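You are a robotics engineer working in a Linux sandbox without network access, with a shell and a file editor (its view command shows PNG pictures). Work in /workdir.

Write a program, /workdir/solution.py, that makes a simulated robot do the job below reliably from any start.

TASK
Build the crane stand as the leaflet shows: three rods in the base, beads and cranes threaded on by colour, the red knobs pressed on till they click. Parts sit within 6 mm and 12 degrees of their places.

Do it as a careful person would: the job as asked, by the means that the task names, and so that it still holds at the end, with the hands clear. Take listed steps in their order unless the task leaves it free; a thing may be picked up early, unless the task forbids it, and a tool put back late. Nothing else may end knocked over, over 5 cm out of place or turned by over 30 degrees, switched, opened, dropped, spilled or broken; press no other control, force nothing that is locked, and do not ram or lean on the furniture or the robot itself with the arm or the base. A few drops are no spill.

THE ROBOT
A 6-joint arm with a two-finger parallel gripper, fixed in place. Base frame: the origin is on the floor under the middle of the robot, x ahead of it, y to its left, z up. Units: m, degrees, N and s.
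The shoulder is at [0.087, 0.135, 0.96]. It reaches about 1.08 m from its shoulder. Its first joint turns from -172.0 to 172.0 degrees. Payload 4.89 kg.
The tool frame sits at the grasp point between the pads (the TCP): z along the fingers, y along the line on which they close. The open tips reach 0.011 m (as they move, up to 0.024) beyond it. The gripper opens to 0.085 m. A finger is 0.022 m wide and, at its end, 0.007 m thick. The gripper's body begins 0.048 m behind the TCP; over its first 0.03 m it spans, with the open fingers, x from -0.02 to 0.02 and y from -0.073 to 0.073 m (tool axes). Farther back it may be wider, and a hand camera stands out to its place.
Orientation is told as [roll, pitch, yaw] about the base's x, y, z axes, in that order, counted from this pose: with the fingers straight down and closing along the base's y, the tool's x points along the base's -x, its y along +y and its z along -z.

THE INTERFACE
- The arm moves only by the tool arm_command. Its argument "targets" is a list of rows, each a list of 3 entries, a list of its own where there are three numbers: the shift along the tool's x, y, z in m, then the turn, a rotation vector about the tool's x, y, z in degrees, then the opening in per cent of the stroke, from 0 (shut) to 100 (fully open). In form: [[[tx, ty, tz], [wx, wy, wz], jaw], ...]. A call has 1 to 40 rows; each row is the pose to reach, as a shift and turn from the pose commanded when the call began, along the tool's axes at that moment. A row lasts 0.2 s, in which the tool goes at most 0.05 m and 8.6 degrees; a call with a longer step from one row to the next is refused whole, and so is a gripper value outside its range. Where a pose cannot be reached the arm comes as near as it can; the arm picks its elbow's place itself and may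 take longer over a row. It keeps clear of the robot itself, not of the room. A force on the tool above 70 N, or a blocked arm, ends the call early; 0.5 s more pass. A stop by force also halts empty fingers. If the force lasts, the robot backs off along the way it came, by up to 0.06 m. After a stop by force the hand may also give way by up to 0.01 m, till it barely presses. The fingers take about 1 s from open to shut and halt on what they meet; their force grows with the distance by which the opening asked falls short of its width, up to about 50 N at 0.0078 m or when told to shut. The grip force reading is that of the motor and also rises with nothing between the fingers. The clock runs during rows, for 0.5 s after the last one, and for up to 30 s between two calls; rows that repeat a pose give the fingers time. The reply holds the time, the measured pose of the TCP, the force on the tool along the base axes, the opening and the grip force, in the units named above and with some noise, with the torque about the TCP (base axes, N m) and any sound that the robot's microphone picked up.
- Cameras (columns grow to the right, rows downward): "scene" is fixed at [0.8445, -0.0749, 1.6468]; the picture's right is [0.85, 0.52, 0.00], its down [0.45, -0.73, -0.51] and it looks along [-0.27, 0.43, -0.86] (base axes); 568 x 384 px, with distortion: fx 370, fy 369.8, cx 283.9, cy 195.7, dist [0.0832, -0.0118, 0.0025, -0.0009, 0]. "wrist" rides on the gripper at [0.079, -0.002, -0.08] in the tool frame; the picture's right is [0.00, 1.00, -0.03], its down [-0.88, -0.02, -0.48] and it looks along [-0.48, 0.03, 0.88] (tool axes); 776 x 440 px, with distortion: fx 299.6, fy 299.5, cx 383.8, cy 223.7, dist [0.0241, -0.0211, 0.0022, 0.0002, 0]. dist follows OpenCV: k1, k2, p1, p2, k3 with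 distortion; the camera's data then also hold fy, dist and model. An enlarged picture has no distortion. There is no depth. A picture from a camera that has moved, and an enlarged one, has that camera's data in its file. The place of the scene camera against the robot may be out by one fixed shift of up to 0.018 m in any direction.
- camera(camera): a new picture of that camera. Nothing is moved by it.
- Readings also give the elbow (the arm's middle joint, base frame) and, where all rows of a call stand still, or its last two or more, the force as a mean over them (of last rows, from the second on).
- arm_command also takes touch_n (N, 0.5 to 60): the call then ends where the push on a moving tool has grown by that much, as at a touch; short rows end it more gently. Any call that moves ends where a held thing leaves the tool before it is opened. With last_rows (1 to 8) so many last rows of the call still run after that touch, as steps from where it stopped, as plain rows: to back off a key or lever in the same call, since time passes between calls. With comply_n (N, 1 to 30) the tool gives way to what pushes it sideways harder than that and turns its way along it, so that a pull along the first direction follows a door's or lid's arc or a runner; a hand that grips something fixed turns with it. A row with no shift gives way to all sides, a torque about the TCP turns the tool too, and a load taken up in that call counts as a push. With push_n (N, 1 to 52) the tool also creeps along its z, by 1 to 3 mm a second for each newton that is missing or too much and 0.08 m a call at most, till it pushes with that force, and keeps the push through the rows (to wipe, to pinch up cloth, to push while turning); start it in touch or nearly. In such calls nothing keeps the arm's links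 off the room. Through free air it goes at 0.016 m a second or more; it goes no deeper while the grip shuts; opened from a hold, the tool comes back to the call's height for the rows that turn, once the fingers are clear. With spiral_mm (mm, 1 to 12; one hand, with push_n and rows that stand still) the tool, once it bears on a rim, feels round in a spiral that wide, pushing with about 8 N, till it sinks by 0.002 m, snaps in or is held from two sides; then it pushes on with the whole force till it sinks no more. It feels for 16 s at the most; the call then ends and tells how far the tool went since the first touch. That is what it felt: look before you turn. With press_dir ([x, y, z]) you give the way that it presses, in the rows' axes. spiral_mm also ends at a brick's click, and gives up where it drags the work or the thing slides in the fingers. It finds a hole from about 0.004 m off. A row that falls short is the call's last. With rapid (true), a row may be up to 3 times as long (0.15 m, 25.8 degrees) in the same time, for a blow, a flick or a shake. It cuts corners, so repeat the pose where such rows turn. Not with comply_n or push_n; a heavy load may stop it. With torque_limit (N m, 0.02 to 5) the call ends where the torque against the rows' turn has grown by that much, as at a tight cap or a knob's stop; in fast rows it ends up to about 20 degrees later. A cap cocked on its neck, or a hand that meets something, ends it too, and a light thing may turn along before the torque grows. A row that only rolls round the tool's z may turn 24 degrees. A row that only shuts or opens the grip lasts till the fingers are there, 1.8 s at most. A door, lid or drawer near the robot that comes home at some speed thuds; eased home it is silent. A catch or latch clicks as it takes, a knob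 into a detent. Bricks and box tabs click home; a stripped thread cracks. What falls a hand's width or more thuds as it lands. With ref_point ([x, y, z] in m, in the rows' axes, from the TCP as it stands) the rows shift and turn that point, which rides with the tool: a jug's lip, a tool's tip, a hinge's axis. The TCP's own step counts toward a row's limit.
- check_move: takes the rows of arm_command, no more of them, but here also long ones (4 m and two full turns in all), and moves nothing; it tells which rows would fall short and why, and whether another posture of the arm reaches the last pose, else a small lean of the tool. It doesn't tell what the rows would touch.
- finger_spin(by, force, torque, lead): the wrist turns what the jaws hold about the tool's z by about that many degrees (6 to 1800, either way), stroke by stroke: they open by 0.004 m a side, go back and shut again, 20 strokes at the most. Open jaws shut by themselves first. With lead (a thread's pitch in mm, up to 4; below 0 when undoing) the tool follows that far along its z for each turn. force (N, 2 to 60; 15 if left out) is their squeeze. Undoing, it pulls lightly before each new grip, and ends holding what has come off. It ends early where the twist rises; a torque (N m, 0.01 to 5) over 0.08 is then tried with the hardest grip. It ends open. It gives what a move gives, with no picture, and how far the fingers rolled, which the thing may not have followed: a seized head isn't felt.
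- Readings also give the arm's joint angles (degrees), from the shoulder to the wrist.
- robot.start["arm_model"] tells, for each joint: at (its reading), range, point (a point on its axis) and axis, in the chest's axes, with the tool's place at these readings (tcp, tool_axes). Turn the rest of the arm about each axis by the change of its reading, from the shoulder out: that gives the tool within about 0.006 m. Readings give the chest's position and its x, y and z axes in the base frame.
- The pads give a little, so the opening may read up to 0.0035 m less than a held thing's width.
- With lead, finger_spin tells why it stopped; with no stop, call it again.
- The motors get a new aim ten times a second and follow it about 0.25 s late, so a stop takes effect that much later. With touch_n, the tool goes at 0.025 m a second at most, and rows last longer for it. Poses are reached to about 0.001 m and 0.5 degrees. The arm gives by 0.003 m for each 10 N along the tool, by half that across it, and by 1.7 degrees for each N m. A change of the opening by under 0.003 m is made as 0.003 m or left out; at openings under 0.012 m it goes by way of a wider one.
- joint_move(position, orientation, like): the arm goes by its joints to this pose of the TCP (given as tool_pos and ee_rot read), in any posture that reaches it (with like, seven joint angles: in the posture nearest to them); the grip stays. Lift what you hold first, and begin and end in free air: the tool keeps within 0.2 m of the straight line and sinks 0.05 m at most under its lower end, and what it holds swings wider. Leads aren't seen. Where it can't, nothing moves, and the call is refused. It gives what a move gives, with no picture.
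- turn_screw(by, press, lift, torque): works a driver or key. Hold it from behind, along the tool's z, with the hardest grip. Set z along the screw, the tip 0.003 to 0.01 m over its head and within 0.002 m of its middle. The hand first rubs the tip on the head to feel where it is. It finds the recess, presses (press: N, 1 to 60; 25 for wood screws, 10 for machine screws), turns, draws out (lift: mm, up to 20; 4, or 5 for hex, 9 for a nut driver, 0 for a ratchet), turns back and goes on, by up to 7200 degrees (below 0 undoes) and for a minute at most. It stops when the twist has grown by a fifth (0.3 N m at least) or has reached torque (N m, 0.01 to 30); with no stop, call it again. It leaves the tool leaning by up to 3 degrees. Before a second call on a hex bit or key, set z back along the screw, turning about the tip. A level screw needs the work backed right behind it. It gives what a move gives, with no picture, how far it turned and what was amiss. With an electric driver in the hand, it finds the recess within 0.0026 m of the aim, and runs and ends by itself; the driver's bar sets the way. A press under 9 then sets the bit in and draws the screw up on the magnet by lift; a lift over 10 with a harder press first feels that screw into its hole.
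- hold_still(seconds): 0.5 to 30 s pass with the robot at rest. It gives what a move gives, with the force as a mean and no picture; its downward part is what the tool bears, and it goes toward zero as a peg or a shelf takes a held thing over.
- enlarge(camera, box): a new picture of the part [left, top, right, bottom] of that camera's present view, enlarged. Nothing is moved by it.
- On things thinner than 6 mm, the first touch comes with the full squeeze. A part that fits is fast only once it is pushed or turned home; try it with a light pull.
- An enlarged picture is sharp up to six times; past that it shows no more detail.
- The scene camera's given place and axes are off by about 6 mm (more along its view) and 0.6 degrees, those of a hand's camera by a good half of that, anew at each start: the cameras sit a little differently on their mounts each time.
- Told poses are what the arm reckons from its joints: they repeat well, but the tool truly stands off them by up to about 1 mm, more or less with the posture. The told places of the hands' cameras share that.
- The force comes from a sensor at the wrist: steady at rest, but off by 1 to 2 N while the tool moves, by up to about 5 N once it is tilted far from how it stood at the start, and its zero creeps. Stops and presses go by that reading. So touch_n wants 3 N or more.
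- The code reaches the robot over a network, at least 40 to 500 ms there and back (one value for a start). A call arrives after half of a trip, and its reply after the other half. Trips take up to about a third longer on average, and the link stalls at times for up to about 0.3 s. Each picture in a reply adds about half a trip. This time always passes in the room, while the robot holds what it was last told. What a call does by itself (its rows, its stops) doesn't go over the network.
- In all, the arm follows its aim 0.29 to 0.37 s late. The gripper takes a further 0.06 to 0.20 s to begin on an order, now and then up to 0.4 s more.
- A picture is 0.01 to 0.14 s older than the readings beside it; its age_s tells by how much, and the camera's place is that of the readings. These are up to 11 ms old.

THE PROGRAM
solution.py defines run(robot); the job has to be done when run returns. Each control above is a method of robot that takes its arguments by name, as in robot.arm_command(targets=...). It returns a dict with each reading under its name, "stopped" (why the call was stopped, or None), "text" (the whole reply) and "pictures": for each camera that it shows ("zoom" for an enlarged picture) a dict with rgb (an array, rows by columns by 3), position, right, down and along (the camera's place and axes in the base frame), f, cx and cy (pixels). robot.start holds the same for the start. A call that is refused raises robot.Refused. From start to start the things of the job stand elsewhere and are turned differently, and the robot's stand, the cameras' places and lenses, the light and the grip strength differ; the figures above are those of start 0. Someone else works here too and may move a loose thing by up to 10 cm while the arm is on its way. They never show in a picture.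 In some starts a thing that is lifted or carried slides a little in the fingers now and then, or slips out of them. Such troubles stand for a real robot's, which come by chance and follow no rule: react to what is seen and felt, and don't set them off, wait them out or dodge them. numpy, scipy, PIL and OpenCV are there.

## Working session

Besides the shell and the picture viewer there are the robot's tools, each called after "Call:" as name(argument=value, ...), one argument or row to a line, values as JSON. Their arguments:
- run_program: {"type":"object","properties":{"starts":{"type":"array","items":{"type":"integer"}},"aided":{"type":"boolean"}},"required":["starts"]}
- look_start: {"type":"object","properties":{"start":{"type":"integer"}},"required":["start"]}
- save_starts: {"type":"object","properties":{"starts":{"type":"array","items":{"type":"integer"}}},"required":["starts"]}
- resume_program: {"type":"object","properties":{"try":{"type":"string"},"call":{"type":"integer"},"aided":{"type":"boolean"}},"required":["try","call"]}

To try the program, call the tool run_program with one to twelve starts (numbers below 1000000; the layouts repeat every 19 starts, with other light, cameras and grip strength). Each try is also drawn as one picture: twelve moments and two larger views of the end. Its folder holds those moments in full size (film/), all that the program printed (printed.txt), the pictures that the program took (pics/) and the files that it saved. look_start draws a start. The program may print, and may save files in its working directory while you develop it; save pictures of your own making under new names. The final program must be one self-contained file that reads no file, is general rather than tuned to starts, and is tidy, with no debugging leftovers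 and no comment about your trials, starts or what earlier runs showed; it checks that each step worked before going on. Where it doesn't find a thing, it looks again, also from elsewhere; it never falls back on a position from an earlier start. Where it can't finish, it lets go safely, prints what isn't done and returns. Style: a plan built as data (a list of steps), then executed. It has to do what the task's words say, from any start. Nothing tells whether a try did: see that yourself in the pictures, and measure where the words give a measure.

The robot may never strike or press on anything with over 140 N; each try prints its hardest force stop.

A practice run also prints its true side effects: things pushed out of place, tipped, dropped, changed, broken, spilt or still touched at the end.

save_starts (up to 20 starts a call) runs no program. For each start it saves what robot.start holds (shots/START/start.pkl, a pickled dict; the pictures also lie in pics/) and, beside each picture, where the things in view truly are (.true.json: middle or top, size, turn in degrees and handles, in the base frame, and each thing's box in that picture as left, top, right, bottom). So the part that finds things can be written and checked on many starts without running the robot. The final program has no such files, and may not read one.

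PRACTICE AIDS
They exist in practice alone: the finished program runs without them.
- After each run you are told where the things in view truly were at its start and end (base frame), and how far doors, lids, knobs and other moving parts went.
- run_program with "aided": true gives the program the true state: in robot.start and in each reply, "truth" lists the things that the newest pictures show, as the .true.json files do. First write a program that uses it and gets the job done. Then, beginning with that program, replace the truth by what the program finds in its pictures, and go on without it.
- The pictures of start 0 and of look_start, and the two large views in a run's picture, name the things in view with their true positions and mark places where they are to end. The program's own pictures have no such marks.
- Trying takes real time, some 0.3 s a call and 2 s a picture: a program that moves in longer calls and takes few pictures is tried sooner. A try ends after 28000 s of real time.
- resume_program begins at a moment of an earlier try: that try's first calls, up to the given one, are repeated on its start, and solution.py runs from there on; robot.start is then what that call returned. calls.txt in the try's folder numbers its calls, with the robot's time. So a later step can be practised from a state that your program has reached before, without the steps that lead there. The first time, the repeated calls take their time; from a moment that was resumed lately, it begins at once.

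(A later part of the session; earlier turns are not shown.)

```bash
cd /workdir && cat src/h_plan.py
```

```text
# ---------------------------------------------------------------- choosing grips

# The point of a standing part's axis that is gripped (mm below its top), how far the
# fingertips reach past it at the most, and by how much the fingers squeeze.
GRIPS = {"rod": (18, 14, 3.6), "bead": (9.4, 11, 3.2), "crane": (4.5, 5, 2), "knob": (6.5, 9, 3)}
STEEPEST_TILT, DETOUR_COST, EASY_REACH = 62, 120, 0.9


@dataclass
class Grip:
    """The hand on a part, which takes up `span` between the open fingers. It also holds when
    it stops short by the slack. A skewed part turns as the fingers close, so its place is lost."""
    cost: float
    place: np.ndarray
    hand: np.ndarray
    span: float
    slack: float
    skewed: bool = False

    def held(self, hand):
        """The part's place in the tool frame once the pads have centred it."""
        place = inverse(hand) @ self.place
        axis = place[:3, 2]
        return place if self.skewed else pose(place[:3, 3] * (1, 0, 1),
                                              swing(axis, axis * (1, 0, 1)) @ place[:3, :3])


@dataclass
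class Grasp:
    """A grip with a free way in; `aside` is where the part must be set down for a better one."""
    cost: float
    part: Part
    grip: Grip
    opening: float
    entry: np.ndarray
    aside: np.ndarray = None


@dataclass
class Shove:
    """The shut fingers come in from `entry` and push from `start` by way of `hand` to `end`."""
    cost: float
    hand: np.ndarray = None
    entry: np.ndarray = None
    start: np.ndarray = None
    end: np.ndarray = None


@dataclass
class Stance:
    """How the hand holds a part over a post; `hand` has the part's lower end at the origin."""
    cost: float
    hand: np.ndarray
    drop: float
    views: list


def top_grips(part):
    """Grips that come from the part's upper end."""
    sort = part.sort
    below, deepest, _ = np.multiply(GRIPS[sort.kind], MM)
    height = sort.length - below
    for side, tilt in itertools.product(range(0, 360, 15), (0, -10, 10, -20, 20, -30, 30, -42, 42)):
        askew = abs(wrap(2 * side)) / 2 if sort.kind == "crane" else 0
        cos, sin, _ = heading(abs(tilt))
        bite = min(deepest - 2.5 * MM * ramp(askew, 15, 45), (height - (3 + 11 * sin) * MM) / cos)
        hand = pose(height * UP, hand_axes(side, tilt)) @ pose((bite - finger_reach(sort.width)) * UP)
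        yield Grip(0.3 * abs(tilt) + 0.5 * askew, part.place, part.place @ hand, sort.width,
                   min(bite - MM, 7 * MM))


def low_tips(spot, side, depth):
    """Poses of the fingertips at a spot, tilted more or less, with their edge this far below it."""
    for tilt in (0, 20, -20, 32, -32, 45, -45, 56, 70):
        cos, sin, _ = heading(abs(tilt))
        ahead = np.clip(depth / np.tan(np.radians(2 * abs(tilt) + 1)), -depth, 11 * MM * cos)
        yield pose(spot + np.sign(tilt) * (11 * MM * cos - ahead) * heading(side)
                   + (11 * MM * sin - depth) * UP, hand_axes(side, tilt))


def round_grips(part):
    """Grips on a bead or knob in any position, with the fingertips close to what it rests on."""
    sort = part.sort
    places = [part.place] + [part.place @ sort.end_over_end] * (sort.kind == "bead")
    spot = apply(part.place, sort.length / 2 * UP)
    depth = min(spot[2] - part.lowest - 1.5 * MM, 9 * MM)
    for place, swerve, nudge in itertools.product(places, range(0, 360, 15), (0, 6, -6)):
        side = bearing(place[:3, 2]) + swerve
        for tips in low_tips(spot + nudge * MM * heading(side), side, depth):
            skew = abs(angle_between(tips[:3, 1], place[:3, 2]) - 90)
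            yield Grip(2 * abs(nudge) + 0.2 * min(skew, 90 - skew), place,
                       tips @ pose(-finger_reach(sort.width) * UP),
                       np.dot(heading(skew * (skew > 10)), (sort.width, sort.length, 0)),
                       depth + 2 * MM - 0.3 * sort.width, bool(skew > 10))


def rod_grips(rod, cloud):
    """Grips on a fallen rod, which is so thin that the fingertips go down until they touch.
    Fingers that straddle it at an angle swing it into line, if no points are in its way."""
    sort = rod.sort
    for rank, share in enumerate((0.7, 0.55, 0.85, 0.4, 0.25)):
        spot = apply(rod.place, share * sort.length * UP)
        depth, near = min(spot[2] - rod.lowest + 2.5 * MM, 9 * MM), cloud[norm(cloud - spot) < 0.14]
        for swerve in (0, 20, -20, 35, -35, 48, -48):
            sweep = [pose(spot) @ turn(UP, swerve * t) @ pose(-spot) @ rod.place for t in (0.3, 0.65, 1)]
            if swerve and any((cdist(apply(place, sort.skin), near) < 3 * MM).any() for place in sweep):
                continue
            cos, sin, _ = heading(abs(swerve))
            for side in bearing(sweep[-1][:3, 2]) + np.array([0, 180]):
                for tips in low_tips(spot, side, depth):
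                    yield Grip(4 * rank + 7 * abs(swerve), sweep[-1],
                               tips @ pose(-finger_reach(sort.width) * UP),
                               (sort.width + 14 * MM * sin) / cos, depth + 2 * MM - 0.3 * sort.width)


def pushing_hands(scale):
    """(cost, the hand's pose on a crane) with the shut fingertips at a wing, the tail or the neck.
    The narrow sides of the pads push most exactly."""
    limbs = (((0, 42, 18), 0), ((0, -42, 18), 0), ((-31, 0, 26), 15), ((27, 0, 24), 15))
    for (spot, cost), lean, swerve, roll in itertools.product(
            limbs, (20, 45, 60, 72), (0, 30, -30, 60, -60), (90, -90, 0, 180)):
        spot = np.multiply(spot, MM * scale)
        tips = pose(spot) @ turn(UP, bearing(spot) + swerve) @ turn(Y_AXIS, lean)
        yield (cost + abs(swerve) / 3 + 20 * (roll % 180 == 0),
               tips @ pose(axes=hand_axes(roll)) @ pose(-finger_reach(0) * UP))


def shoving_hands(part, spot, radius):
    """(cost, the way that the fingertips face, the way that they go, the hand) with the shut
    fingers at a spot of a part. Where they go askew, only their edge is behind the spot."""
    ends = np.array(list(itertools.product((-11, 11), (-7.5, 7.5), [0]))) * MM
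    for side, lean, roll in itertools.product(range(0, 360, 15), (0, 25, 42, 55, 72), range(0, 360, 90)):
        side += round(bearing(part.place[:3, 2]))
        tips = turn(UP, side) @ turn(Y_AXIS, lean) @ pose(axes=hand_axes(roll))
        corners = apply(tips, ends)
        hand = shifted(tips @ pose(-finger_reach(0) * UP),
                       np.r_[spot[:2], part.lowest + 4 * MM - corners[:, 2].min()])
        for face, skew in itertools.product(range(side, side + 360, 90), (0, 1, -1)):
            edge = heading(face + 90)
            if lean or not roll:
                yield (8 * abs(skew), heading(face), (face + 30 * skew) % 360,
                       shifted(hand, skew * ((corners @ edge).max() - radius / 2) * edge))


class Planner:
    """Chooses grips that are free and in reach both where a part lies and where it goes."""

    def __init__(self, pilot):
        self.pilot, self.bench, self.arm = pilot, pilot.bench, pilot.arm
        self.kinematics = pilot.kinematics
        self.tried = []

    def awkwardness(self, hand):
        roll = self.kinematics.solve(hand)[0][0, 5]
        change = norm(turn_vector(self.arm.aim[:3, :3].T @ hand[:3, :3]))
        nearby = norm((self.arm.aim - hand)[:2, 3]) < 0.1
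        return (0.3 * angle_between(hand[:3, 2], -UP) + 0.03 * abs(roll) + 0.05 * change * nearby
                + 500 * self.pilot.overreach(hand))

    def stance(self, load, post):
        """The best way to bring a part (in the tool frame) down on a post, or None."""
        bench, sort = self.bench, load.sort
        unseen = sort.kind == "rod" and not self.pilot.eye.sees(pose(), sort.width, load.place[:3, 3])
        if unseen or angle_between(load.place[:3, 2], -UP) > STEEPEST_TILT:
            return None
        entry, seat, rod = bench.entry(post), bench.seat(sort, post), bench.stacks[post][:1]
        cloud = bench.obstacles(*rod)
        shaft = apply(rod[0].place, rod[0].sort.skin) if rod else np.zeros((0, 3))
        spins = [bearing(bench.base[:3, 0])] if sort.kind == "crane" else range(0, 360, 15)
        hands = [turn(UP, spin) @ inverse(load.place) for spin in spins]
        costs = [self.awkwardness(shifted(hand, entry)) for hand in hands]

        def is_clear(hand):
            return (self.pilot.clearance(hand, sort.width + 8 * MM, cloud) > 3.5 * MM
                    and self.pilot.clearance(hand, sort.width + 4 * MM, shaft) > 3.5 * MM)

        for k in np.argsort(costs):
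            above, way = shifted(hands[k], entry + HOVER * UP), line_points(entry, seat, 3 * MM)
            if not self.kinematics.reaches([above, shifted(hands[k], seat)]):
                continue
            clear = list(itertools.takewhile(lambda p: is_clear(shifted(hands[k], p)), way))
            if len(clear) < min(len(way), 9):
                continue
            views = self.pilot.viewpoints(above, sort.width, entry, load)
            if views:
                drop = (clear[-1] - seat)[2]
                cost = costs[k] + (25 + drop / MM) * (sort.kind == "crane" and drop > 0)
                return Stance(cost, hands[k], drop, views)
        return None

    def setdown(self, load, hand):
        """A pose that leans like this one and puts a held part on a clearing, or None.
        If the part is left lying, the hand must be able to come at it from its top end."""
        pilot, cloud, options = self.pilot, self.bench.obstacles(), []
        for (rank, spot), spin in itertools.product(enumerate(self.bench.clearings), range(0, 360, 30)):
            turned = turn(UP, spin) @ hand
            part = Part(load.sort, turned @ load.place)
            there = shifted(turned, self.bench.on_mat(spot) - np.r_[part.middle[:2], part.lowest])
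            if self.kinematics.reaches(there):
                options.append((2 * rank + self.awkwardness(there), there))
        for _, there in sorted(options, key=lambda option: option[0]):
            part = Part(load.sort, there @ load.place)
            hands = [there, shifted(there, 0.06 * UP)]
            if not part.upright:
                hands.append(pose(part.middle + 0.02 * UP, hand_axes(bearing(-part.place[:3, 2]), 45)))
            axis = apply(part.place, line_points(0 * UP, load.sort.length * UP, 0.02))
            if (all(pilot.is_free(hand, 0.03, cloud) for hand in hands)
                    and norm(axis[:, None] - cloud).min() > (0.06 if load.sort.kind == "crane" else 0.04)):
                return there
        return None

    def detour(self, grip, load):
        """(cost, pose) for setting a part down where it is easier to take, best of all upright."""
        upright, kind = inverse(load.place), load.sort.kind
        ways = [(0, upright)] * (kind != "rod")
        ways += [(30, upright @ turn(Y_AXIS, tip)) for tip in (90, -90)] * (kind != "crane")
        for cost, hand in [(60, grip.hand)] if grip.skewed else ways:
            there = self.setdown(load, hand) if angle_between(hand[:3, 2], -UP) < STEEPEST_TILT else None
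            if there is not None:
                return DETOUR_COST + cost, there
        return np.inf, None

    def way_in(self, grip, load, cloud):
        """(room, opening, the pose to come from): from above, or else along the fingers."""
        sort, hand, clearance = load.sort, grip.hand, self.pilot.clearance
        own = apply(grip.place, sort.skin)
        cloud = cloud[cloud[:, 2] > own[:, 2].min() + 2.5 * MM]

        def room_at(offset):
            there = shifted(hand, offset)
            return min(clearance(there, opening, cloud), 3 * clearance(there, opening, own))

        for opening in grip.span + np.array([10, 7, 5]) * MM:
            room = room_at(0)
            if room > 6 * MM:
                break
        lowest = min(apply(hand, (x, 0, finger_reach(sort.width)))[2] for x in (-0.011, 0.011))
        above = (min(own[:, 2].max() - lowest, 0.035) + HOVER) * UP
        for back in above, 0.01 * UP - 0.07 * hand[:3, 2]:
            entry = shifted(hand, back)
            if room > MM and self.kinematics.reaches([shifted(entry, LIFT * UP), hand]):
                least = min(*map(room_at, line_points(0 * back, back, 0.01)),
                            *(clearance(shifted(entry, rise * UP), opening, cloud, load)
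                              for rise in np.arange(0, 0.13, 0.015)))
                if least > np.clip(room / 2, MM, 4 * MM):
                    return least, opening, entry
        return 0.0, opening, hand

    def failures(self, hand):
        """How often a grip like this one has been tried in vain."""
        return sum(norm(apply(hand, 0.02 * UP) - apply(other, 0.02 * UP)) < 0.014
                   and abs(hand[:3, 1] @ other[:3, 1]) > 0.8 for other in self.tried)

    def keeps_failing(self, part):
        """True after every second grip that has failed on a part that strayed."""
        return len(self.tried) % 3 == 2 and self.bench.has_strayed(part)

    def best_grasp(self, grips, part, post):
        sort, cloud, best = part.sort, self.bench.obstacles(part), None
        options = [(grip.cost + self.awkwardness(grip.hand) + 200 * self.failures(grip.hand), grip)
                   for grip in grips if self.kinematics.reaches(grip.hand)]
        for cost, grip in sorted(options, key=lambda option: option[0] + 200 * option[1].skewed):
            limit = best.cost - 4 if best else np.inf
            if cost + DETOUR_COST * grip.skewed > limit:
                continue
            load = Part(sort, grip.held(grip.hand))
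            room, opening, entry = self.way_in(grip, load, cloud)
            cost += 6 * max(7 - room / MM, 0)
            if room < MM or cost > limit:
                continue
            stance = None if grip.skewed else self.stance(load, post)
            if not stance and cost + DETOUR_COST > limit:
                continue
            extra, aside = (stance.cost, None) if stance else self.detour(grip, load)
            if cost + extra < limit:
                best = Grasp(cost + extra, part, grip, opening, entry, aside)
        return best

    def grasp(self, part, post):
        """The best way to take a part that is to go on a post, or None."""
        kind = part.sort.kind
        grasp = self.best_grasp(top_grips(part), part, post) if kind == "crane" or part.upright else None
        if grasp or kind == "crane":
            return grasp
        grips = rod_grips(part, self.bench.obstacles(part)) if kind == "rod" else round_grips(part)
        return self.best_grasp(grips, part, post)

    def press(self, knob):
        """The pose in which the shut fingertips rest on a knob, or None."""
        top, cloud = apply(knob.place, knob.sort.length * UP), self.bench.obstacles(knob)
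        for tilt, side in itertools.product((0, -8, -16, -28), (0, 45, -45, 90, -90)):
            tips = pose(top, hand_axes(bearing(self.kinematics.hub - top) + side, tilt))
            hand = tips @ pose((-9 * MM * (tilt != 0), 0, -finger_reach(0)))
            if all(self.pilot.is_free(shifted(hand, rise * UP), 0, cloud) for rise in (0, 0.03)):
                return hand
        return None

    def stroke(self, crane, angle):
        """Poses in which the shut fingers come in, push a crane round its rod by as much
        of an angle as there is room for, and leave; or None."""
        pilot, cloud, best = self.pilot, self.bench.obstacles(crane), (np.inf, None)
        own = apply(crane.place, crane.sort.shape.surface(MM))

        def carried(hand, degrees, back=0.0):
            return crane.place @ turn(UP, np.sign(angle) * degrees) @ hand @ pose(-back * UP)

        def is_free(hand):
            return self.kinematics.reaches(hand) and pilot.clearance(hand, 0, cloud) > 4 * MM

        options = [(cost + self.awkwardness(carried(hand, 0)), hand)
                   for cost, hand in pushing_hands(self.bench.scale)]
        for cost, hand in sorted(options, key=lambda option: option[0]):
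            if cost > best[0] or not self.kinematics.reaches(carried(hand, -25)):
                continue
            touch = next((a for a in range(0, -50, -1) if pilot.clearance(carried(hand, a), 0, own) > 0), 0)
            backs = np.linspace(0.05, 0, 9)
            poses = [carried(hand, touch - 8, back) for back in backs]
            if not touch or pilot.clearance(poses[-1], 0, own) < 2 * MM or not all(map(is_free, poses)):
                continue
            turns = list(itertools.takewhile(lambda a: is_free(carried(hand, touch + a)),
                                             line_points([-6], [abs(angle) + 2.5], 2.5)[:, 0]))
            if turns and turns[-1] > 3:
                poses += [carried(hand, touch + a) for a in turns + turns[-1:] * 2]
                poses += [carried(hand, touch + turns[-1] - 8, back) for back in [0, *backs[::-1]]]
                if cost + abs(angle) - turns[-1] < best[0] and self.kinematics.reaches(poses):
                    best = cost + abs(angle) - turns[-1], poses
        return best[1]

    def shove(self, part):
        """How the shut fingers can push a part toward open ground, or None."""
        bench, clearance, is_rod = self.bench, self.pilot.clearance, part.sort.kind == "rod"
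        spot, radius = part.place[:3, 3] if is_rod else part.middle, part.sort.width / (2 - is_rod)
        cloud, own = bench.obstacles(part, wingspan=0.75), apply(part.place, part.sort.skin)
        walls = cloud[(cloud[:, 2] > part.lowest + 4 * MM) & (norm(cloud - spot) < 0.3)]
        everything, best = bench.obstacles(), Shove(np.inf)

        @lru_cache
        def gains(direction):
            """How much better the part is placed after each 5 mm that it can go."""
            way = spot + np.arange(0, 0.061, 0.005)[:, None] * heading(direction)
            room = cdist(way, walls).min(1, initial=1)
            openness = (cdist(way[:, :2], walls[:, :2]) - (walls[:, 2] - spot[2]) / 2).min(1, initial=0.03)
            too_far = np.maximum(norm((way - self.kinematics.hub)[:, :2]) - EASY_REACH, 0)
            merit = (openness + 0.15 * norm(way - spot) - 0.02 * bench.over_base(way, 2) - too_far / 2) / MM
            return (merit - merit[0])[np.cumprod(room > min(room[0], radius) - MM) > 0]

        def is_free(hand):
            return clearance(hand, 0, cloud) > 1.5 * MM

        def is_way_in(entry, start):
            return self.pilot.is_free(entry, 0, everything) and all(
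                is_free(hand) and clearance(hand, 0, own) > 0 for hand in straight(start, entry, 0.007))

        options = [(cost + self.awkwardness(hand) / 2 + 200 * self.failures(hand), face, direction, hand)
                   for cost, face, direction, hand in shoving_hands(part, spot, radius)
                   if gains(direction).max() > 4 and self.kinematics.reaches(hand)]
        for cost, face, direction, hand in sorted(options, key=lambda o: o[0] - gains(o[2]).max()):
            if cost - gains(direction).max() > best.cost - 5 or not is_free(shifted(hand, -0.015 * face)):
                continue
            behind = [shifted(hand, -back * face) for back in np.arange(0.01, 0.07, 0.003)]
            start = next((there for there in behind if clearance(there, 0, own) > 3 * MM), hand)
            way = [shifted(start, 0.005 * k * heading(direction)) for k in range(14)]
            gain = gains(direction)[:max(len(list(itertools.takewhile(is_free, way))) - 1, 1)]
            end = way[gain.argmax() + 1]
            for entry in shifted(start, 0.05 * UP), start @ pose(-0.1 * UP):
                if (gain.max() > max(4, cost - best.cost) and self.kinematics.reaches([start, end])
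                        and is_way_in(entry, start)):
                    best = Shove(cost - gain.max() - 1, hand, entry, start, end)
        return None if best.hand is None else best


def focus(part):
    """The point of a part that matters for the grip."""
    return apply(part.place, part.sort.length * UP * (0.88 if part.sort.kind == "rod" else 0.6))
```

```bash
cd /workdir && cat src/i_scout.py
```

```text
# ---------------------------------------------------------------- looking round

KIT = {"rod": 3, "bead": 6, "knob": 3, "crane": 1, "ring": 3, "peg": 12}
CLOSE_FIELD = {"rod": 0.075, "bead": 0.065, "knob": 0.065, "crane": 0.125}


def look_over_table(arm, eye, scene, span, height):
    """Pictures along an arc round the place that the scene camera is aimed at, two more
    that look out over it, and that place."""
    hub, along = arm.kinematics.hub * (1, 1, 0), np.array(scene["along"])
    aimed_at = scene["position"] + along * (height - 0.45 - scene["position"][2]) / along[2]
    ahead = bearing(aimed_at - hub)

    def picture(side, tilt, level):
        axes = hand_axes(ahead + side + 180, tilt)
        camera = hub + 0.5 * heading(ahead + side) + level * UP
        arm.fly(arm.kinematics.glide(arm.aim, pose(camera - axes @ eye.mount[:3, 3], axes), 0.03))
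        return eye.take()

    return ([picture(side, 2, height) for side in range(-span, span + 1, 15)],
            [picture(side, -32, height - 0.05) for side in (16, 0)], hub + 0.72 * heading(ahead))


def survey(arm, eye, scene):
    """Finds the base and the leaflet."""
    start_height = arm.aim[2, 3]
    for _ in range(3):
        arm.fly(arm.kinematics.glide(arm.aim, shifted(arm.aim, 0.04 * UP), 0.03))
        if eye.calibrate():
            break
    else:
        raise CannotFinish("the wrist camera does not show the fingers")
    for span, rise in ((30, 0.18), (45, 0.24), (60, 0.15)):
        overview, outward, centre = look_over_table(arm, eye, scene, span, start_height + rise)
        centre[2] = rough_level(overview, centre) + 11 * MM
        base = find_base(overview, centre, 0.015 * span)
        leaflet = base and find_leaflet(overview + outward, base.place[2, 3] - BASE_SIZE[2] * MM)
        if leaflet is not None:
            facing = turn(UP, 0 if base.place[:3, 0] @ leaflet[:3, 0] > 0 else 180)
            return Bench(base.place @ facing, base.scale, leaflet), overview
    raise CannotFinish("the base and the leaflet were not both found")


class Scout:
    """Keeps the knowledge of the table up to date."""

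    def __init__(self, pilot):
        self.pilot, self.bench, self.arm, self.eye = pilot, pilot.bench, pilot.arm, pilot.eye
        self.searched, self.lost = [], []

    def pictures_from(self, views, point, field, load=None):
        pictures = []
        for view in views:
            if view is not None:
                self.pilot.go(view, load)
                pictures.append(self.eye.take(point, field))
        return pictures

    def read_colours(self):
        bench = self.bench
        for side, elevation in ((0, 50), (20, 40), (-20, 40), (0, 65)):
            middle = apply(bench.leaflet, (-0.085, 0.01, 0))
            view = self.pilot.lookout(middle, 0.48, side, elevation)
            for picture in self.pictures_from([view], middle, 0.25):
                leaflet, colours = read_leaflet(picture, bench.leaflet, bench.table)
                if colours:
                    bench.leaflet = leaflet
                    return colours
        raise CannotFinish("the colours on the leaflet could not be read")

    def known(self, sort):
        return [part for part in self.bench.loose if part.sort is sort]

    def unbuilt(self, sort):
        return KIT[sort.kind] - sum(part.sort is sort for part in self.bench.built)

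    def was_lost(self, part):
        """Whether a part has been sought in vain at this very place."""
        return any(other.sort is part.sort and overlap(part, other) for other in self.lost)

    def register(self, pictures, centre, radius, sorts, fallen=False):
        """Notes the parts in the pictures; clear new sightings displace the others."""
        bench = self.bench
        rises = np.linspace(bench.table, bench.base[2, 3], 4) - centre[2] if fallen else (0,)
        for sort in filter(self.unbuilt, sorts):
            screens = bench.screens() + [(part.sort.shape, part.place) for part in bench.loose
                                         if part.sort.kind == "crane" != sort.kind]
            older = sorted(self.known(sort), key=lambda part: -norm(part.middle - centre))
            expected = [part for part in older if norm(part.middle - centre) < radius
                        and all(picture.shows(part.middle)[0] for picture in pictures)]
            seen = []
            finder = Finder(sort, pictures, centre, radius, screens, bench.props())
            for fit in finder.find(expected, rises, fallen):
                part = Part(sort, fit.place, fit.evidence > CLEAR_EVIDENCE)
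                if not bench.may_be_loose(part):
                    continue
                part.sure |= any(other.sure for other in older if overlap(other, part))
                older = [other for other in older if not overlap(other, part)]
                seen += [part] if part.sure or not self.was_lost(part) else []
            for part in expected:
                part.sure = False
            kept = sorted(seen + older, key=lambda part: not part.sure)[:self.unbuilt(sort)]
            bench.loose = [part for part in bench.loose if part.sort is not sort] + kept
        bench.extent = np.vstack([bench.extent] + [part.middle for part in bench.loose if part.sure])

    def search(self, point):
        """Looks closely at the table round a point, each time from other sides."""
        bench, centre = self.bench, self.bench.on_mat(point)
        visits = sum(norm(centre - other) < 0.05 for other in self.searched)
        self.searched.append(centre)
        self.arm.set_gap(WIDE_OPEN)
        low = visits % 2 and bench.over_base(centre, 60)
        views = self.pilot.lookouts(centre, (0.4, 0.32)[visits % 2], (0, 25, -25)[visits % 3], low)
        pictures = self.pictures_from(views, centre, 0.35)
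        if len(pictures) > 1:
            sorts = bench.sorts_of("crane", "rod", "bead", "knob")
            self.register(pictures, centre, 0.22, sorts + bench.sorts_of("ring", "peg"))
            self.register(pictures, centre, 0.22, self.missing(sorts), fallen=True)

    def missing(self, sorts):
        return [sort for sort in sorts
                if sum(part.sure for part in self.known(sort)) < self.unbuilt(sort)]

    def search_for(self, sorts, point, most):
        """Searches at the point, at unsure sightings and ever farther off until none is missing."""
        bench, hub = self.bench, self.arm.kinematics.hub * (1, 1, 0)
        ahead = bearing(bench.base[:3, 3] - hub)
        places = [hub + radius * heading(ahead + side) for radius, step in ((0.62, 20), (0.86, 16))
                  for side in np.arange(-3, 4) * step]
        places += [bench.hole(post) for post in (0, 0, 2, 2) if len(bench.stacks[0]) > 2]
        places = [point] + sorted(places, key=lambda place: norm((place - point)[:2]))
        first = len(self.searched)
        while self.missing(sorts) and places and len(self.searched) < first + most:
            hints = [part.middle for sort in self.missing(sorts) for part in self.known(sort)
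                     if not part.sure and all(norm((part.middle - other)[:2]) > 0.08
                                              for other in [point] + self.searched[first:])]
            self.search(hints[0] if hints and len(self.searched) > first else places.pop(0))

    def take_stock(self, overview):
        bench = self.bench
        self.register(overview, bench.on_mat(bench.base[:3, 3]), 0.65,
                      bench.sorts_of("crane", "knob", "bead", "ring"))
        for kinds in (("rod", "bead", "knob", "ring"), ("crane",)):
            middles = [part.middle for part in bench.loose if part.sort.kind in kinds]
            self.search_for(bench.sorts_of(*kinds[:3]), np.mean(middles or [bench.base[:3, 3]], 0), 5)
        things = np.vstack([apply(bench.base, bench.base_skin)]
                           + [apply(part.place, part.sort.skin) for part in bench.loose])
        bench.clearings = find_clearings(overview, bench.on_mat(bench.base[:3, 3]), things)

    def find_base_again(self, load=None):
        bench = self.bench
        middle = bench.base[:3, 3]
        views = [self.pilot.lookout(middle, 0.46, side, 66) for side in (-40, 0, 40)]
        pictures = self.pictures_from(views, middle, 0.55, load)
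        fit = find_base(pictures, middle, 0.35) if len(pictures) > 1 else None
        if fit:
            bench.move_base(shifted(fit.place, (middle[2] - fit.place[2, 3]) * UP))

    def fit_in_place(self, part, pictures):
        """The fit of a part that is thought to sit on a rod, turned any way."""
        sort, frame = part.sort, pose(part.middle)
        others = [(other.sort.shape, other.place) for other in self.bench.built
                  if other is not part and other.sort.kind != "rod" and other.middle[2] > part.middle[2]]
        rough, sharp = ([Match(sort.shape, p.coarse(part.middle, detail), sort.hue, others)
                         for p in pictures] for detail in (1.3, 3.5))
        spins, turn_sd = (range(0, 180, 12), (1, 1, 10)) if sort.kind == "crane" else ([0], 0)
        shift_sd = np.array([2, 2, 2 if len(pictures) > 1 else 0.02]) * MM
        fit = max((refine(rough, part.place @ turn(UP, spin), shift_sd, turn_sd, (7, 4, 2), frame)
                   for spin in spins), key=lambda fit: fit.evidence)
        ways = Part(sort, fit.place).lookalikes() if sort.kind == "crane" else [fit.place]
        fit = max((refine(sharp, way, shift_sd, turn_sd, (4, 3, 2), frame) for way in ways),
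                  key=lambda fit: fit.evidence)
        if fit.score < GOOD_FIT or norm((fit.place - part.place)[:3, 3]) > 6 * MM:
            return None
        part.place = pose(part.place[:3, 3]) @ turn(UP, bearing(fit.place[:3, 0]))
        return fit

    def view_posts(self, posts, sides, elevation):
        """For each of these posts, pictures from the nearer long side of the stand."""
        bench, shots = self.bench, []
        points = [bench.hole(post) + bench.mm(75) * UP for post in posts]
        middle = np.mean(points, 0)
        front = wrap(2 * (bearing(bench.base[:3, 1]) - bearing(self.arm.kinematics.hub - middle))) / 2
        for side in sides:
            view = self.pilot.lookout(middle, 0.28, np.clip(front, -65, 65) + side, elevation)
            if view is not None:
                self.pilot.go(view)
                shots.append([self.eye.take(point, 0.17) for point in points])
        return [[row[k] for row in shots] for k in range(len(posts))]

    def sees_in_place(self, part, pictures):
        if part.sort.kind != "rod":
            return self.fit_in_place(part, pictures) is not None
        tip = part.place @ pose(part.sort.length * UP)
        fit = measure_tip(tip, 30, pictures, np.array([5, 5, 0]) * MM)
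        return fit.score > FAIR_FIT

    def sight_cranes(self, elevation):
        """For each crane on the stand, the turn that would make it face as the leaflet shows."""
        bench, turns = self.bench, {}
        for stack, pictures in zip(bench.stacks, self.view_posts(range(3), (-22, 22), elevation)):
            for crane in [part for part in stack[::-1] if part.sort.kind == "crane"]:
                if not self.sees_in_place(crane, pictures):
                    self.find_base_again()
                    raise Setback(f"the {crane.sort.name} is not seen in its place")
                turns[crane] = wrap(bearing(bench.base[:3, 0]) - bearing(crane.place[:3, 0]))
        return turns

    def sight_cranes_near(self, part):
        """A part that fell by the stand may have turned the cranes."""
        if self.bench.cranes_near(part, 0.13):
            with suppress(Setback):
                self.sight_cranes(40)

    def sight_post(self, post, pictures):
        """Measures where the next part goes in; False if that is not seen where expected."""
        bench, stack = self.bench, self.bench.stacks[post]
        entry = bench.entry(post)
        if not stack:
            fit = measure_shape(Shape(hole_mesh(), bench.scale), None, pose(entry), pictures, 8 * MM)
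            if fit.worst > FAIR_FIT:
                bench.base = shifted(bench.base, fit.place[:3, 3] - entry)
            return fit.worst > FAIR_FIT
        rod, reach = stack[0], np.array([6, 6, 1.5]) * MM
        bare = (entry - bench.seat(bench.sorts["bead"], post))[2]
        if bare < 0.02:
            crane = self.fit_in_place(stack[-1], pictures)
            if crane is None:
                return False
            top = apply(crane.place, stack[-1].sort.length * UP)
            entry, reach = top + bare * rod.place[:3, 2], np.full(3, 1.5 * MM)
        fit = measure_tip(pose(entry, rod.place[:3, :3]), min(bare / MM - 2, 30), pictures, reach)
        if fit.worst > FAIR_FIT:
            entry = fit.place[:3, 3]
        elif bare >= 0.02:
            return False
        axis = unit(entry - rod.place[:3, 3])
        rod.place = pose(entry - rod.sort.length * axis, swing(UP, axis))
        return True

    def sight_load(self, load):
        """Measures how the part sits in the fingers, where it may have slid."""
        picture = self.eye.take(apply(self.arm.at @ load.place, 0.015 * UP),
                                0.075 if load.sort.kind in ("rod", "crane") else 0.055)
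        load.place = fit_in_hand(load, picture)
        if load.sort.kind == "knob":
            find_bore(load, picture.in_frame(picture.hand))

    def sight_bore(self, knob, pictures):
        """Learns which end of a knob is bored: from these pictures, else from a look at an end."""
        side = wrap(2 * (bearing(knob.place[:3, 2]) - bearing(self.arm.kinematics.hub - knob.middle))) / 2
        ends = (picture for end in (0, 180) for picture in self.pictures_from(
            [self.pilot.lookout(knob.middle, 0.22, side + end, 42)], knob.middle, 0.125))
        return any(find_bore(knob, picture) for picture in itertools.chain(pictures, ends))

    def note_touch(self, rod, sunk):
        """The foot of a held rod met the base when it was thought to be sunk this far.
        That tells how far it is along the camera's line of sight."""
        foot = rod.place[:3, 3]
        ray = foot - self.eye.mount[:3, 3]
        rod.place = swung_to(rod, foot + ray * sunk / (self.arm.at[2, :3] @ ray))
```

View /workdir/runs/040_start2037/film.png

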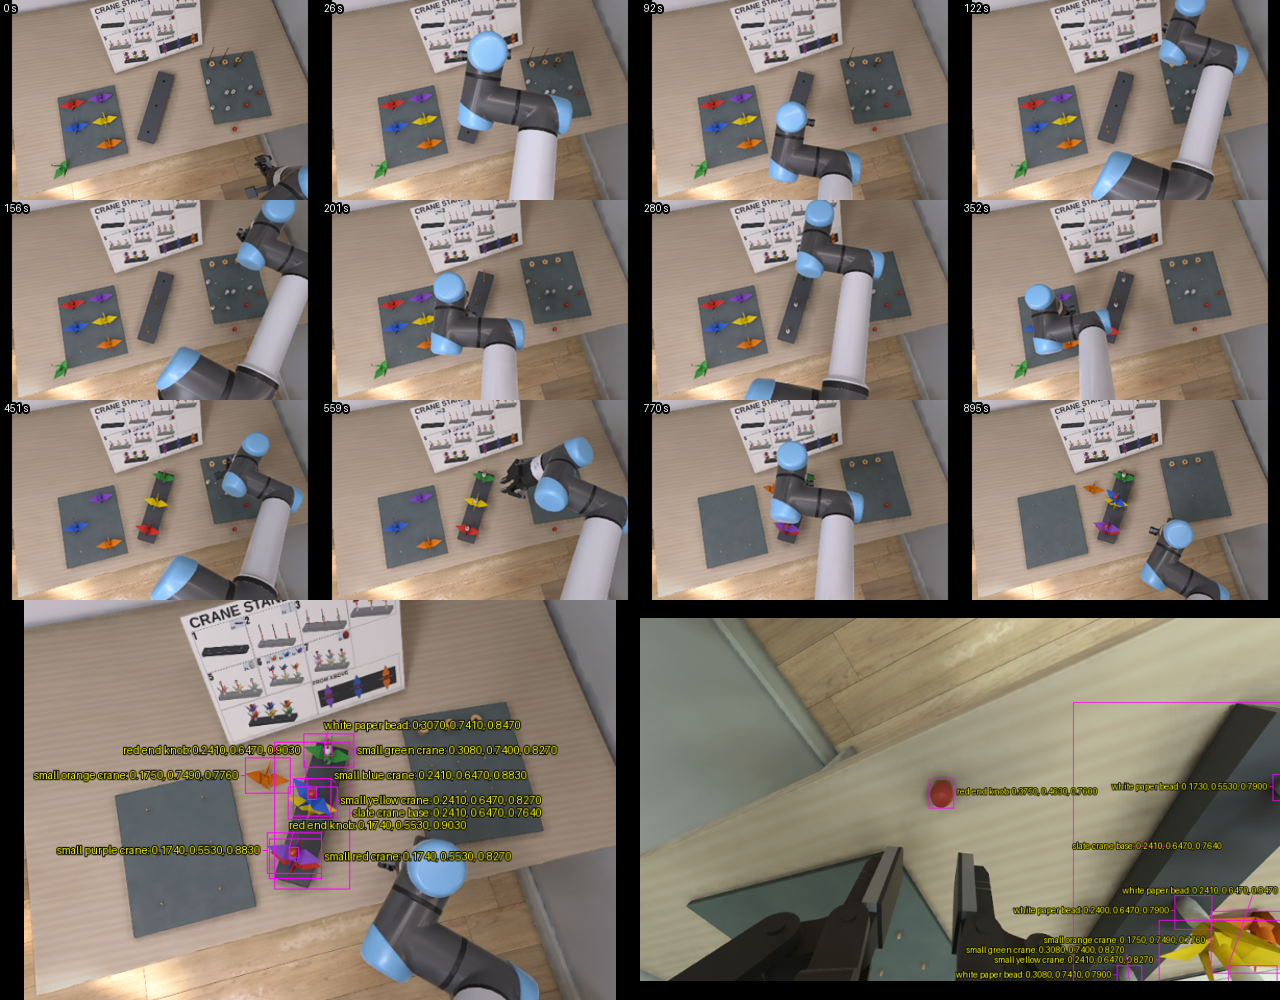

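```bash
cd /workdir && grep -n "STEP\|orange" runs/040_start2037/trace.txt | cut -c1-160 | tail -30; cat dev/trace.py | head -130
```

```text
3:[21 5s] colours ['red', 'yellow', 'green', 'purple', 'blue', 'orange']
7:[27 40s] STEP put the rod (left)
16:[47 42s] STEP put the rod (middle)
25:[67 43s] STEP put the rod (right)
34:[87 45s] STEP put the bead (left)
43:[107 52s] STEP put the bead (middle)
52:[127 60s] STEP put the bead (right)
61:[147 66s] STEP put the red crane (left)
69:[167 75s] STEP put the yellow crane (middle)
77:[187 84s] STEP put the green crane (right)
85:[210 96s] STEP put the bead (left)
94:[230 103s] STEP put the bead (middle)
103:[250 105s] STEP put the bead (right)
112:[270 108s] STEP straighten the cranes
116:[278 109s] STEP put the purple crane (left)
124:[298 113s] STEP put the blue crane (middle)
133:[318 118s] STEP put the orange crane (right)
134:[323 122s]   measure orange crane score 0.78/0.77 at [ 11.69 560.63 757.63] lean 0.9 yaw 84.7 moved [ 0.12 -0.45  1.3 ]
138:[332 123s]   load kept orange crane 0.71 [-0.14 -0.   -0.1 ] [-0.   -0.03  0.23]
140:[338 123s]   inplace orange crane True 0.79/0.79 [ 0.36  0.01 -0.  ] [ 0.78  0.01 -0.31]
141:[338 123s] STEP put the knob (left)
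152:[358 127s] STEP press the knob (left)
154:[367 127s] STEP put the knob (middle)
165:[387 131s] STEP press the knob (middle)
167:[397 131s] STEP put the knob (right)
172:[410 134s]   inplace orange crane False 0.13/0.12 [-1.07 -0.67 -2.91] [  0.05  -0.23 -85.63]
174:[420 135s]   inplace orange crane False 0.11/0.10 [-1.02 -0.91 -1.4 ] [  0.04   0.12 -84.62]
176:[432 136s]   inplace orange crane False 0.09/0.08 [-1.39 -0.46  0.59] [  -0.21    0.   -156.38]
178:[444 138s]   inplace orange crane False 0.08/0.07 [0.19 0.93 1.84] [ -0.28  -0.12 -48.21]
180:[456 139s]   inplace orange crane False 0.10/0.09 [-0.19 -1.16 -1.84] [  -0.03    0.04 -153.1 ]


# ======== dev tracing
import time as _time, pickle as _pickle, traceback as _tb
np.set_printoptions(precision=2, suppress=True, linewidth=200)
_T0=_time.time(); _N=[0]; _LOG=[]; _PICS=[]; _STATE={}
import builtins as _b
_F=[]
def _say(*a):
    if not _F: _F.append(open('trace.txt','w'))
    _b.print('[%d %.0fs]'%(_N[0],_time.process_time()),*a,flush=True,file=_F[0])
def print(t):
    _say('>>',t)
    if t.startswith('Stopped'): _say(_tb.format_exc())
    if t.startswith(('The','Stopped','Trace')): _b.print(t[-400:] if t.startswith('Trace') else t[:110])
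def _d(A,B): return '%s %s'%((A-B)[:3,3]*1000,turn_vector(A[:3,:3]@B[:3,:3].T))
def _fit(f): return 'None' if f is None else 'score %.2f/%.2f at %s lean %.1f yaw %.1f'%(f.score,f.worst,f.place[:3,3]*1000,angle_between(f.place[:3,2],UP),bearing(f.place[:3,0]))
def _overlay(name,shape,place,pictures):
    ims=[]
    for p in pictures:
        im=p.rgb[:,:,::-1].copy(); m=Match(shape,p); m.lay(place)
        for q in m.pixels: cv2.circle(im,tuple(np.round(q*16).astype(int)),14,(255,0,255),-1,cv2.LINE_AA,4)
        ims.append(im)
    if ims: cv2.imwrite('ov_%03d_%s.jpg'%(_N[0],name.replace(' ','_')),np.hstack([i[:440] for i in ims]),[1,88])
def _hook(owner,name,after):
    old=owner[name] if isinstance(owner,dict) else getattr(owner,name)
    def new(*a,**k):
        g=after(*a,**k); next(g); r=old(*a,**k)
        try: g.send(r)
        except StopIteration: pass
        return r
    owner.__setitem__(name,new) if isinstance(owner,dict) else setattr(owner,name,new)
def _h(owner,name): return lambda f:_hook(owner,name,f)
@_h(globals(),'fit_pads')
def _(*p):
    f=yield; _say('pads',_fit(f),turn_vector(f.place[:3,:3]))
@_h(globals(),'find_base')
def _(p,*a):
    f=yield; _say('base',_fit(f),f and f.scale)
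@_h(globals(),'measure_part')
def _(part,pictures,*a):
    f=yield; _say('  measure',part.sort.name,_fit(f),'moved',f and (Part(part.sort,f.place).middle-part.middle)*1000)
    _overlay('m_'+part.sort.name,part.sort.shape,f.place if f else part.place,pictures)
@_h(globals(),'find_bore')
def _(k,p):
    o=k.place; r=yield
    if not k.upright or o is not k.place: _say('    bore',r,'FLIP'*(o is not k.place))
@_h(globals(),'measure_shape')
def _(shape,hue,guess,pictures,reach):
    f=yield; _say('    shape',_fit(f),'moved',(f.place-guess)[:3,3]*1000); _overlay('shape',shape,f.place,pictures)
@_h(Scout,'fit_in_place')
def _(s,part,pictures,*a):
    old=part.place; r=yield; f=r or _STATE['fit']; _say('  inplace',part.sort.name,r is not None,'%.2f/%.2f'%(f.score,f.worst),_d(f.place,old)); _overlay('in_'+part.sort.name,part.sort.shape,f.place,pictures)
@_h(Eye,'take')
def _(s,*a):
    p=yield; _PICS[:]=[p]
@_h(globals(),'refine')
def _(*a,**k):
    _STATE['fit']=yield; _STATE.setdefault('all',[]).append(_STATE['fit'])
@_h(globals(),'fit_in_hand')
def _(load,picture):
    _STATE['all']=[]; L=load.place; r=yield; ax=L[:3,2]; F=np.array([np.cross(Y_AXIS,ax),Y_AXIS,ax]); d=F@(r-L)[:3,3]*1000
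    _say('  load','NONE' if r is L else 'SLID' if norm(d)>1.5 else 'kept',load.sort.name,'%.2f'%max(f.score for f in _STATE['all']),d,F@turn_vector(r[:3,:3]@L[:3,:3].T)); _overlay('load',load.sort.shape,picture.hand@r,[picture])
@_h(Builder,'set_down')
def _(s,*a):
    yield; p=s.bench.loose[-1]; _say('  set down',p.sort.name,p.middle*1000,'lean %.0f'%angle_between(p.place[:3,2],UP),'height %.1f'%((p.lowest-s.bench.table)*1000))
@_h(Planner,'stroke')
def _(s,crane,angle):
    r=yield; _say('  stroke',crane.sort.name,'%.1f'%angle,r and (len(r),s.kinematics.solve(r[8])[0][0].round()))
@_h(Planner,'shove')
def _(s,p):
    r=yield; _say('>>  shove',p.sort.name,apply(inverse(s.bench.base),p.middle)*1000,r and 'lean %d by %s'%(angle_between(r.hand[:3,2],-UP),(r.end-r.start)[:3,3]@s.bench.base[:3,:3]*1000))
@_h(Scout,'read_colours')
def _(s):
    _say('colours',(yield))
@_h(Scout,'register')
def _(s,pictures,centre,*a,**k):
    yield; _say('register',centre,' '.join('%s%d%s'%(k[:3],len(s.known(v)),'*'*sum(not p.upright for p in s.known(v))+'?'*sum(not p.sure for p in s.known(v) if k!='peg')) for k,v in s.bench.sorts.items() if s.unbuilt(v) and k not in('peg','ring')))
    ims=[]
    for p in pictures[:3]:
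        im=p.rgb[:440,:,::-1].copy()
        for part in s.bench.loose:
            m=Match(part.sort.shape,p); m.lay(part.place,120)
            for q in m.pixels: im[min(int(q[1]+.5),439),int(q[0]+.5)]=(255,0,255)
        ims.append(im)
    cv2.imwrite('ov_%03d_reg.jpg'%_N[0],np.hstack(ims),[1,92])
@_h(Builder,'do')
def _(s,step):
    _say('STEP',step); yield
@_h(Builder,'take')
def _(s,g):
    h=g.grip.hand; _say('  take cost %.0f tilt %.0f skew %.0f open %.1f'%(g.cost,angle_between(h[:3,2],-UP)*np.sign(h[2,0]+1e-9),g.grip.skewed,g.opening*1000),'aside' if g.aside is not None else '','in',(g.entry-h)[:3,3].round(3)*1000,'q',s.arm.kinematics.solve(h)[0][0].round()); yield
    _say('  taken gap %.2f width %.2f'%(s.arm.gap*1000,g.part.sort.width*1000))
@_h(Pilot,'low_way')
def _(s,post,load):
    r=yield; _say('  low way',len(r),r and (r[-1]-s.arm.aim)[:3,3]*1000,'grip',s.arm.squeeze)
@_h(Builder,'lower')
def _(s,st,post,*a):
    r=yield; _say('  lower',r,a[0],'drop %.1f'%(st.drop*1000),'vs seat',((s.arm.at@s.load.place)[:3,3]-s.bench.seat(s.load.sort,post))*1000,'F',s.arm.force,'q',s.arm.kinematics.solve(s.arm.at)[0][0].round())
_STATES={}
def _dump(s):
    B=s.bench; f=lambda ps:[(p.sort.name,p.place,p.sure) for p in ps]
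    _STATES[_N[0]]=(B.base,B.scale,B.leaflet,f(B.loose),[f(x) for x in B.stacks],B.clearings,B.extent,s.pilot.eye.mount,s.arm.aim,s.arm.gap)
    _pickle.dump(_STATES,open('states.pkl','wb'))
@_h(Builder,'choose')
def _(s,*a):
    _dump(s); yield
@_h(Scout,'register')
def _(s,*a,**k):
    yield; _dump(s)
class _Robot:
    def __init__(s,r): s.r=r; s.start=r.start; s.Refused=r.Refused
    def __getattr__(s,name):
        def call(**k):
            _N[0]+=1; r=getattr(s.r,name)(**k)
            e={a:b for a,b in r.items() if a not in('pictures','text')}
            e['pictures']={c:{a:b for a,b in p.items() if a!='rgb'} for c,p in r.get('pictures',{}).items()}
            _LOG.append((name,k,e))
            if r.get('stopped') or r.get('heard'): _say('    !',(r.get('stopped') or '')[:70],r.get('heard'),np.array(r.get('force')),np.array(r.get('tool_pos'))*1000)
            return r
        return call
_run=run
def run(robot):
    _R=_Robot(robot)
    try: _run(_R)
    except Exception: print(_tb.format_exc())
    _say('END real %.0f s'%(_time.time()-_T0),_LOG[-1][2].get('clock'))
    if type(robot).__name__!='Replay': _pickle.dump((_R.start,_LOG),open('calls.pkl','wb'))
```

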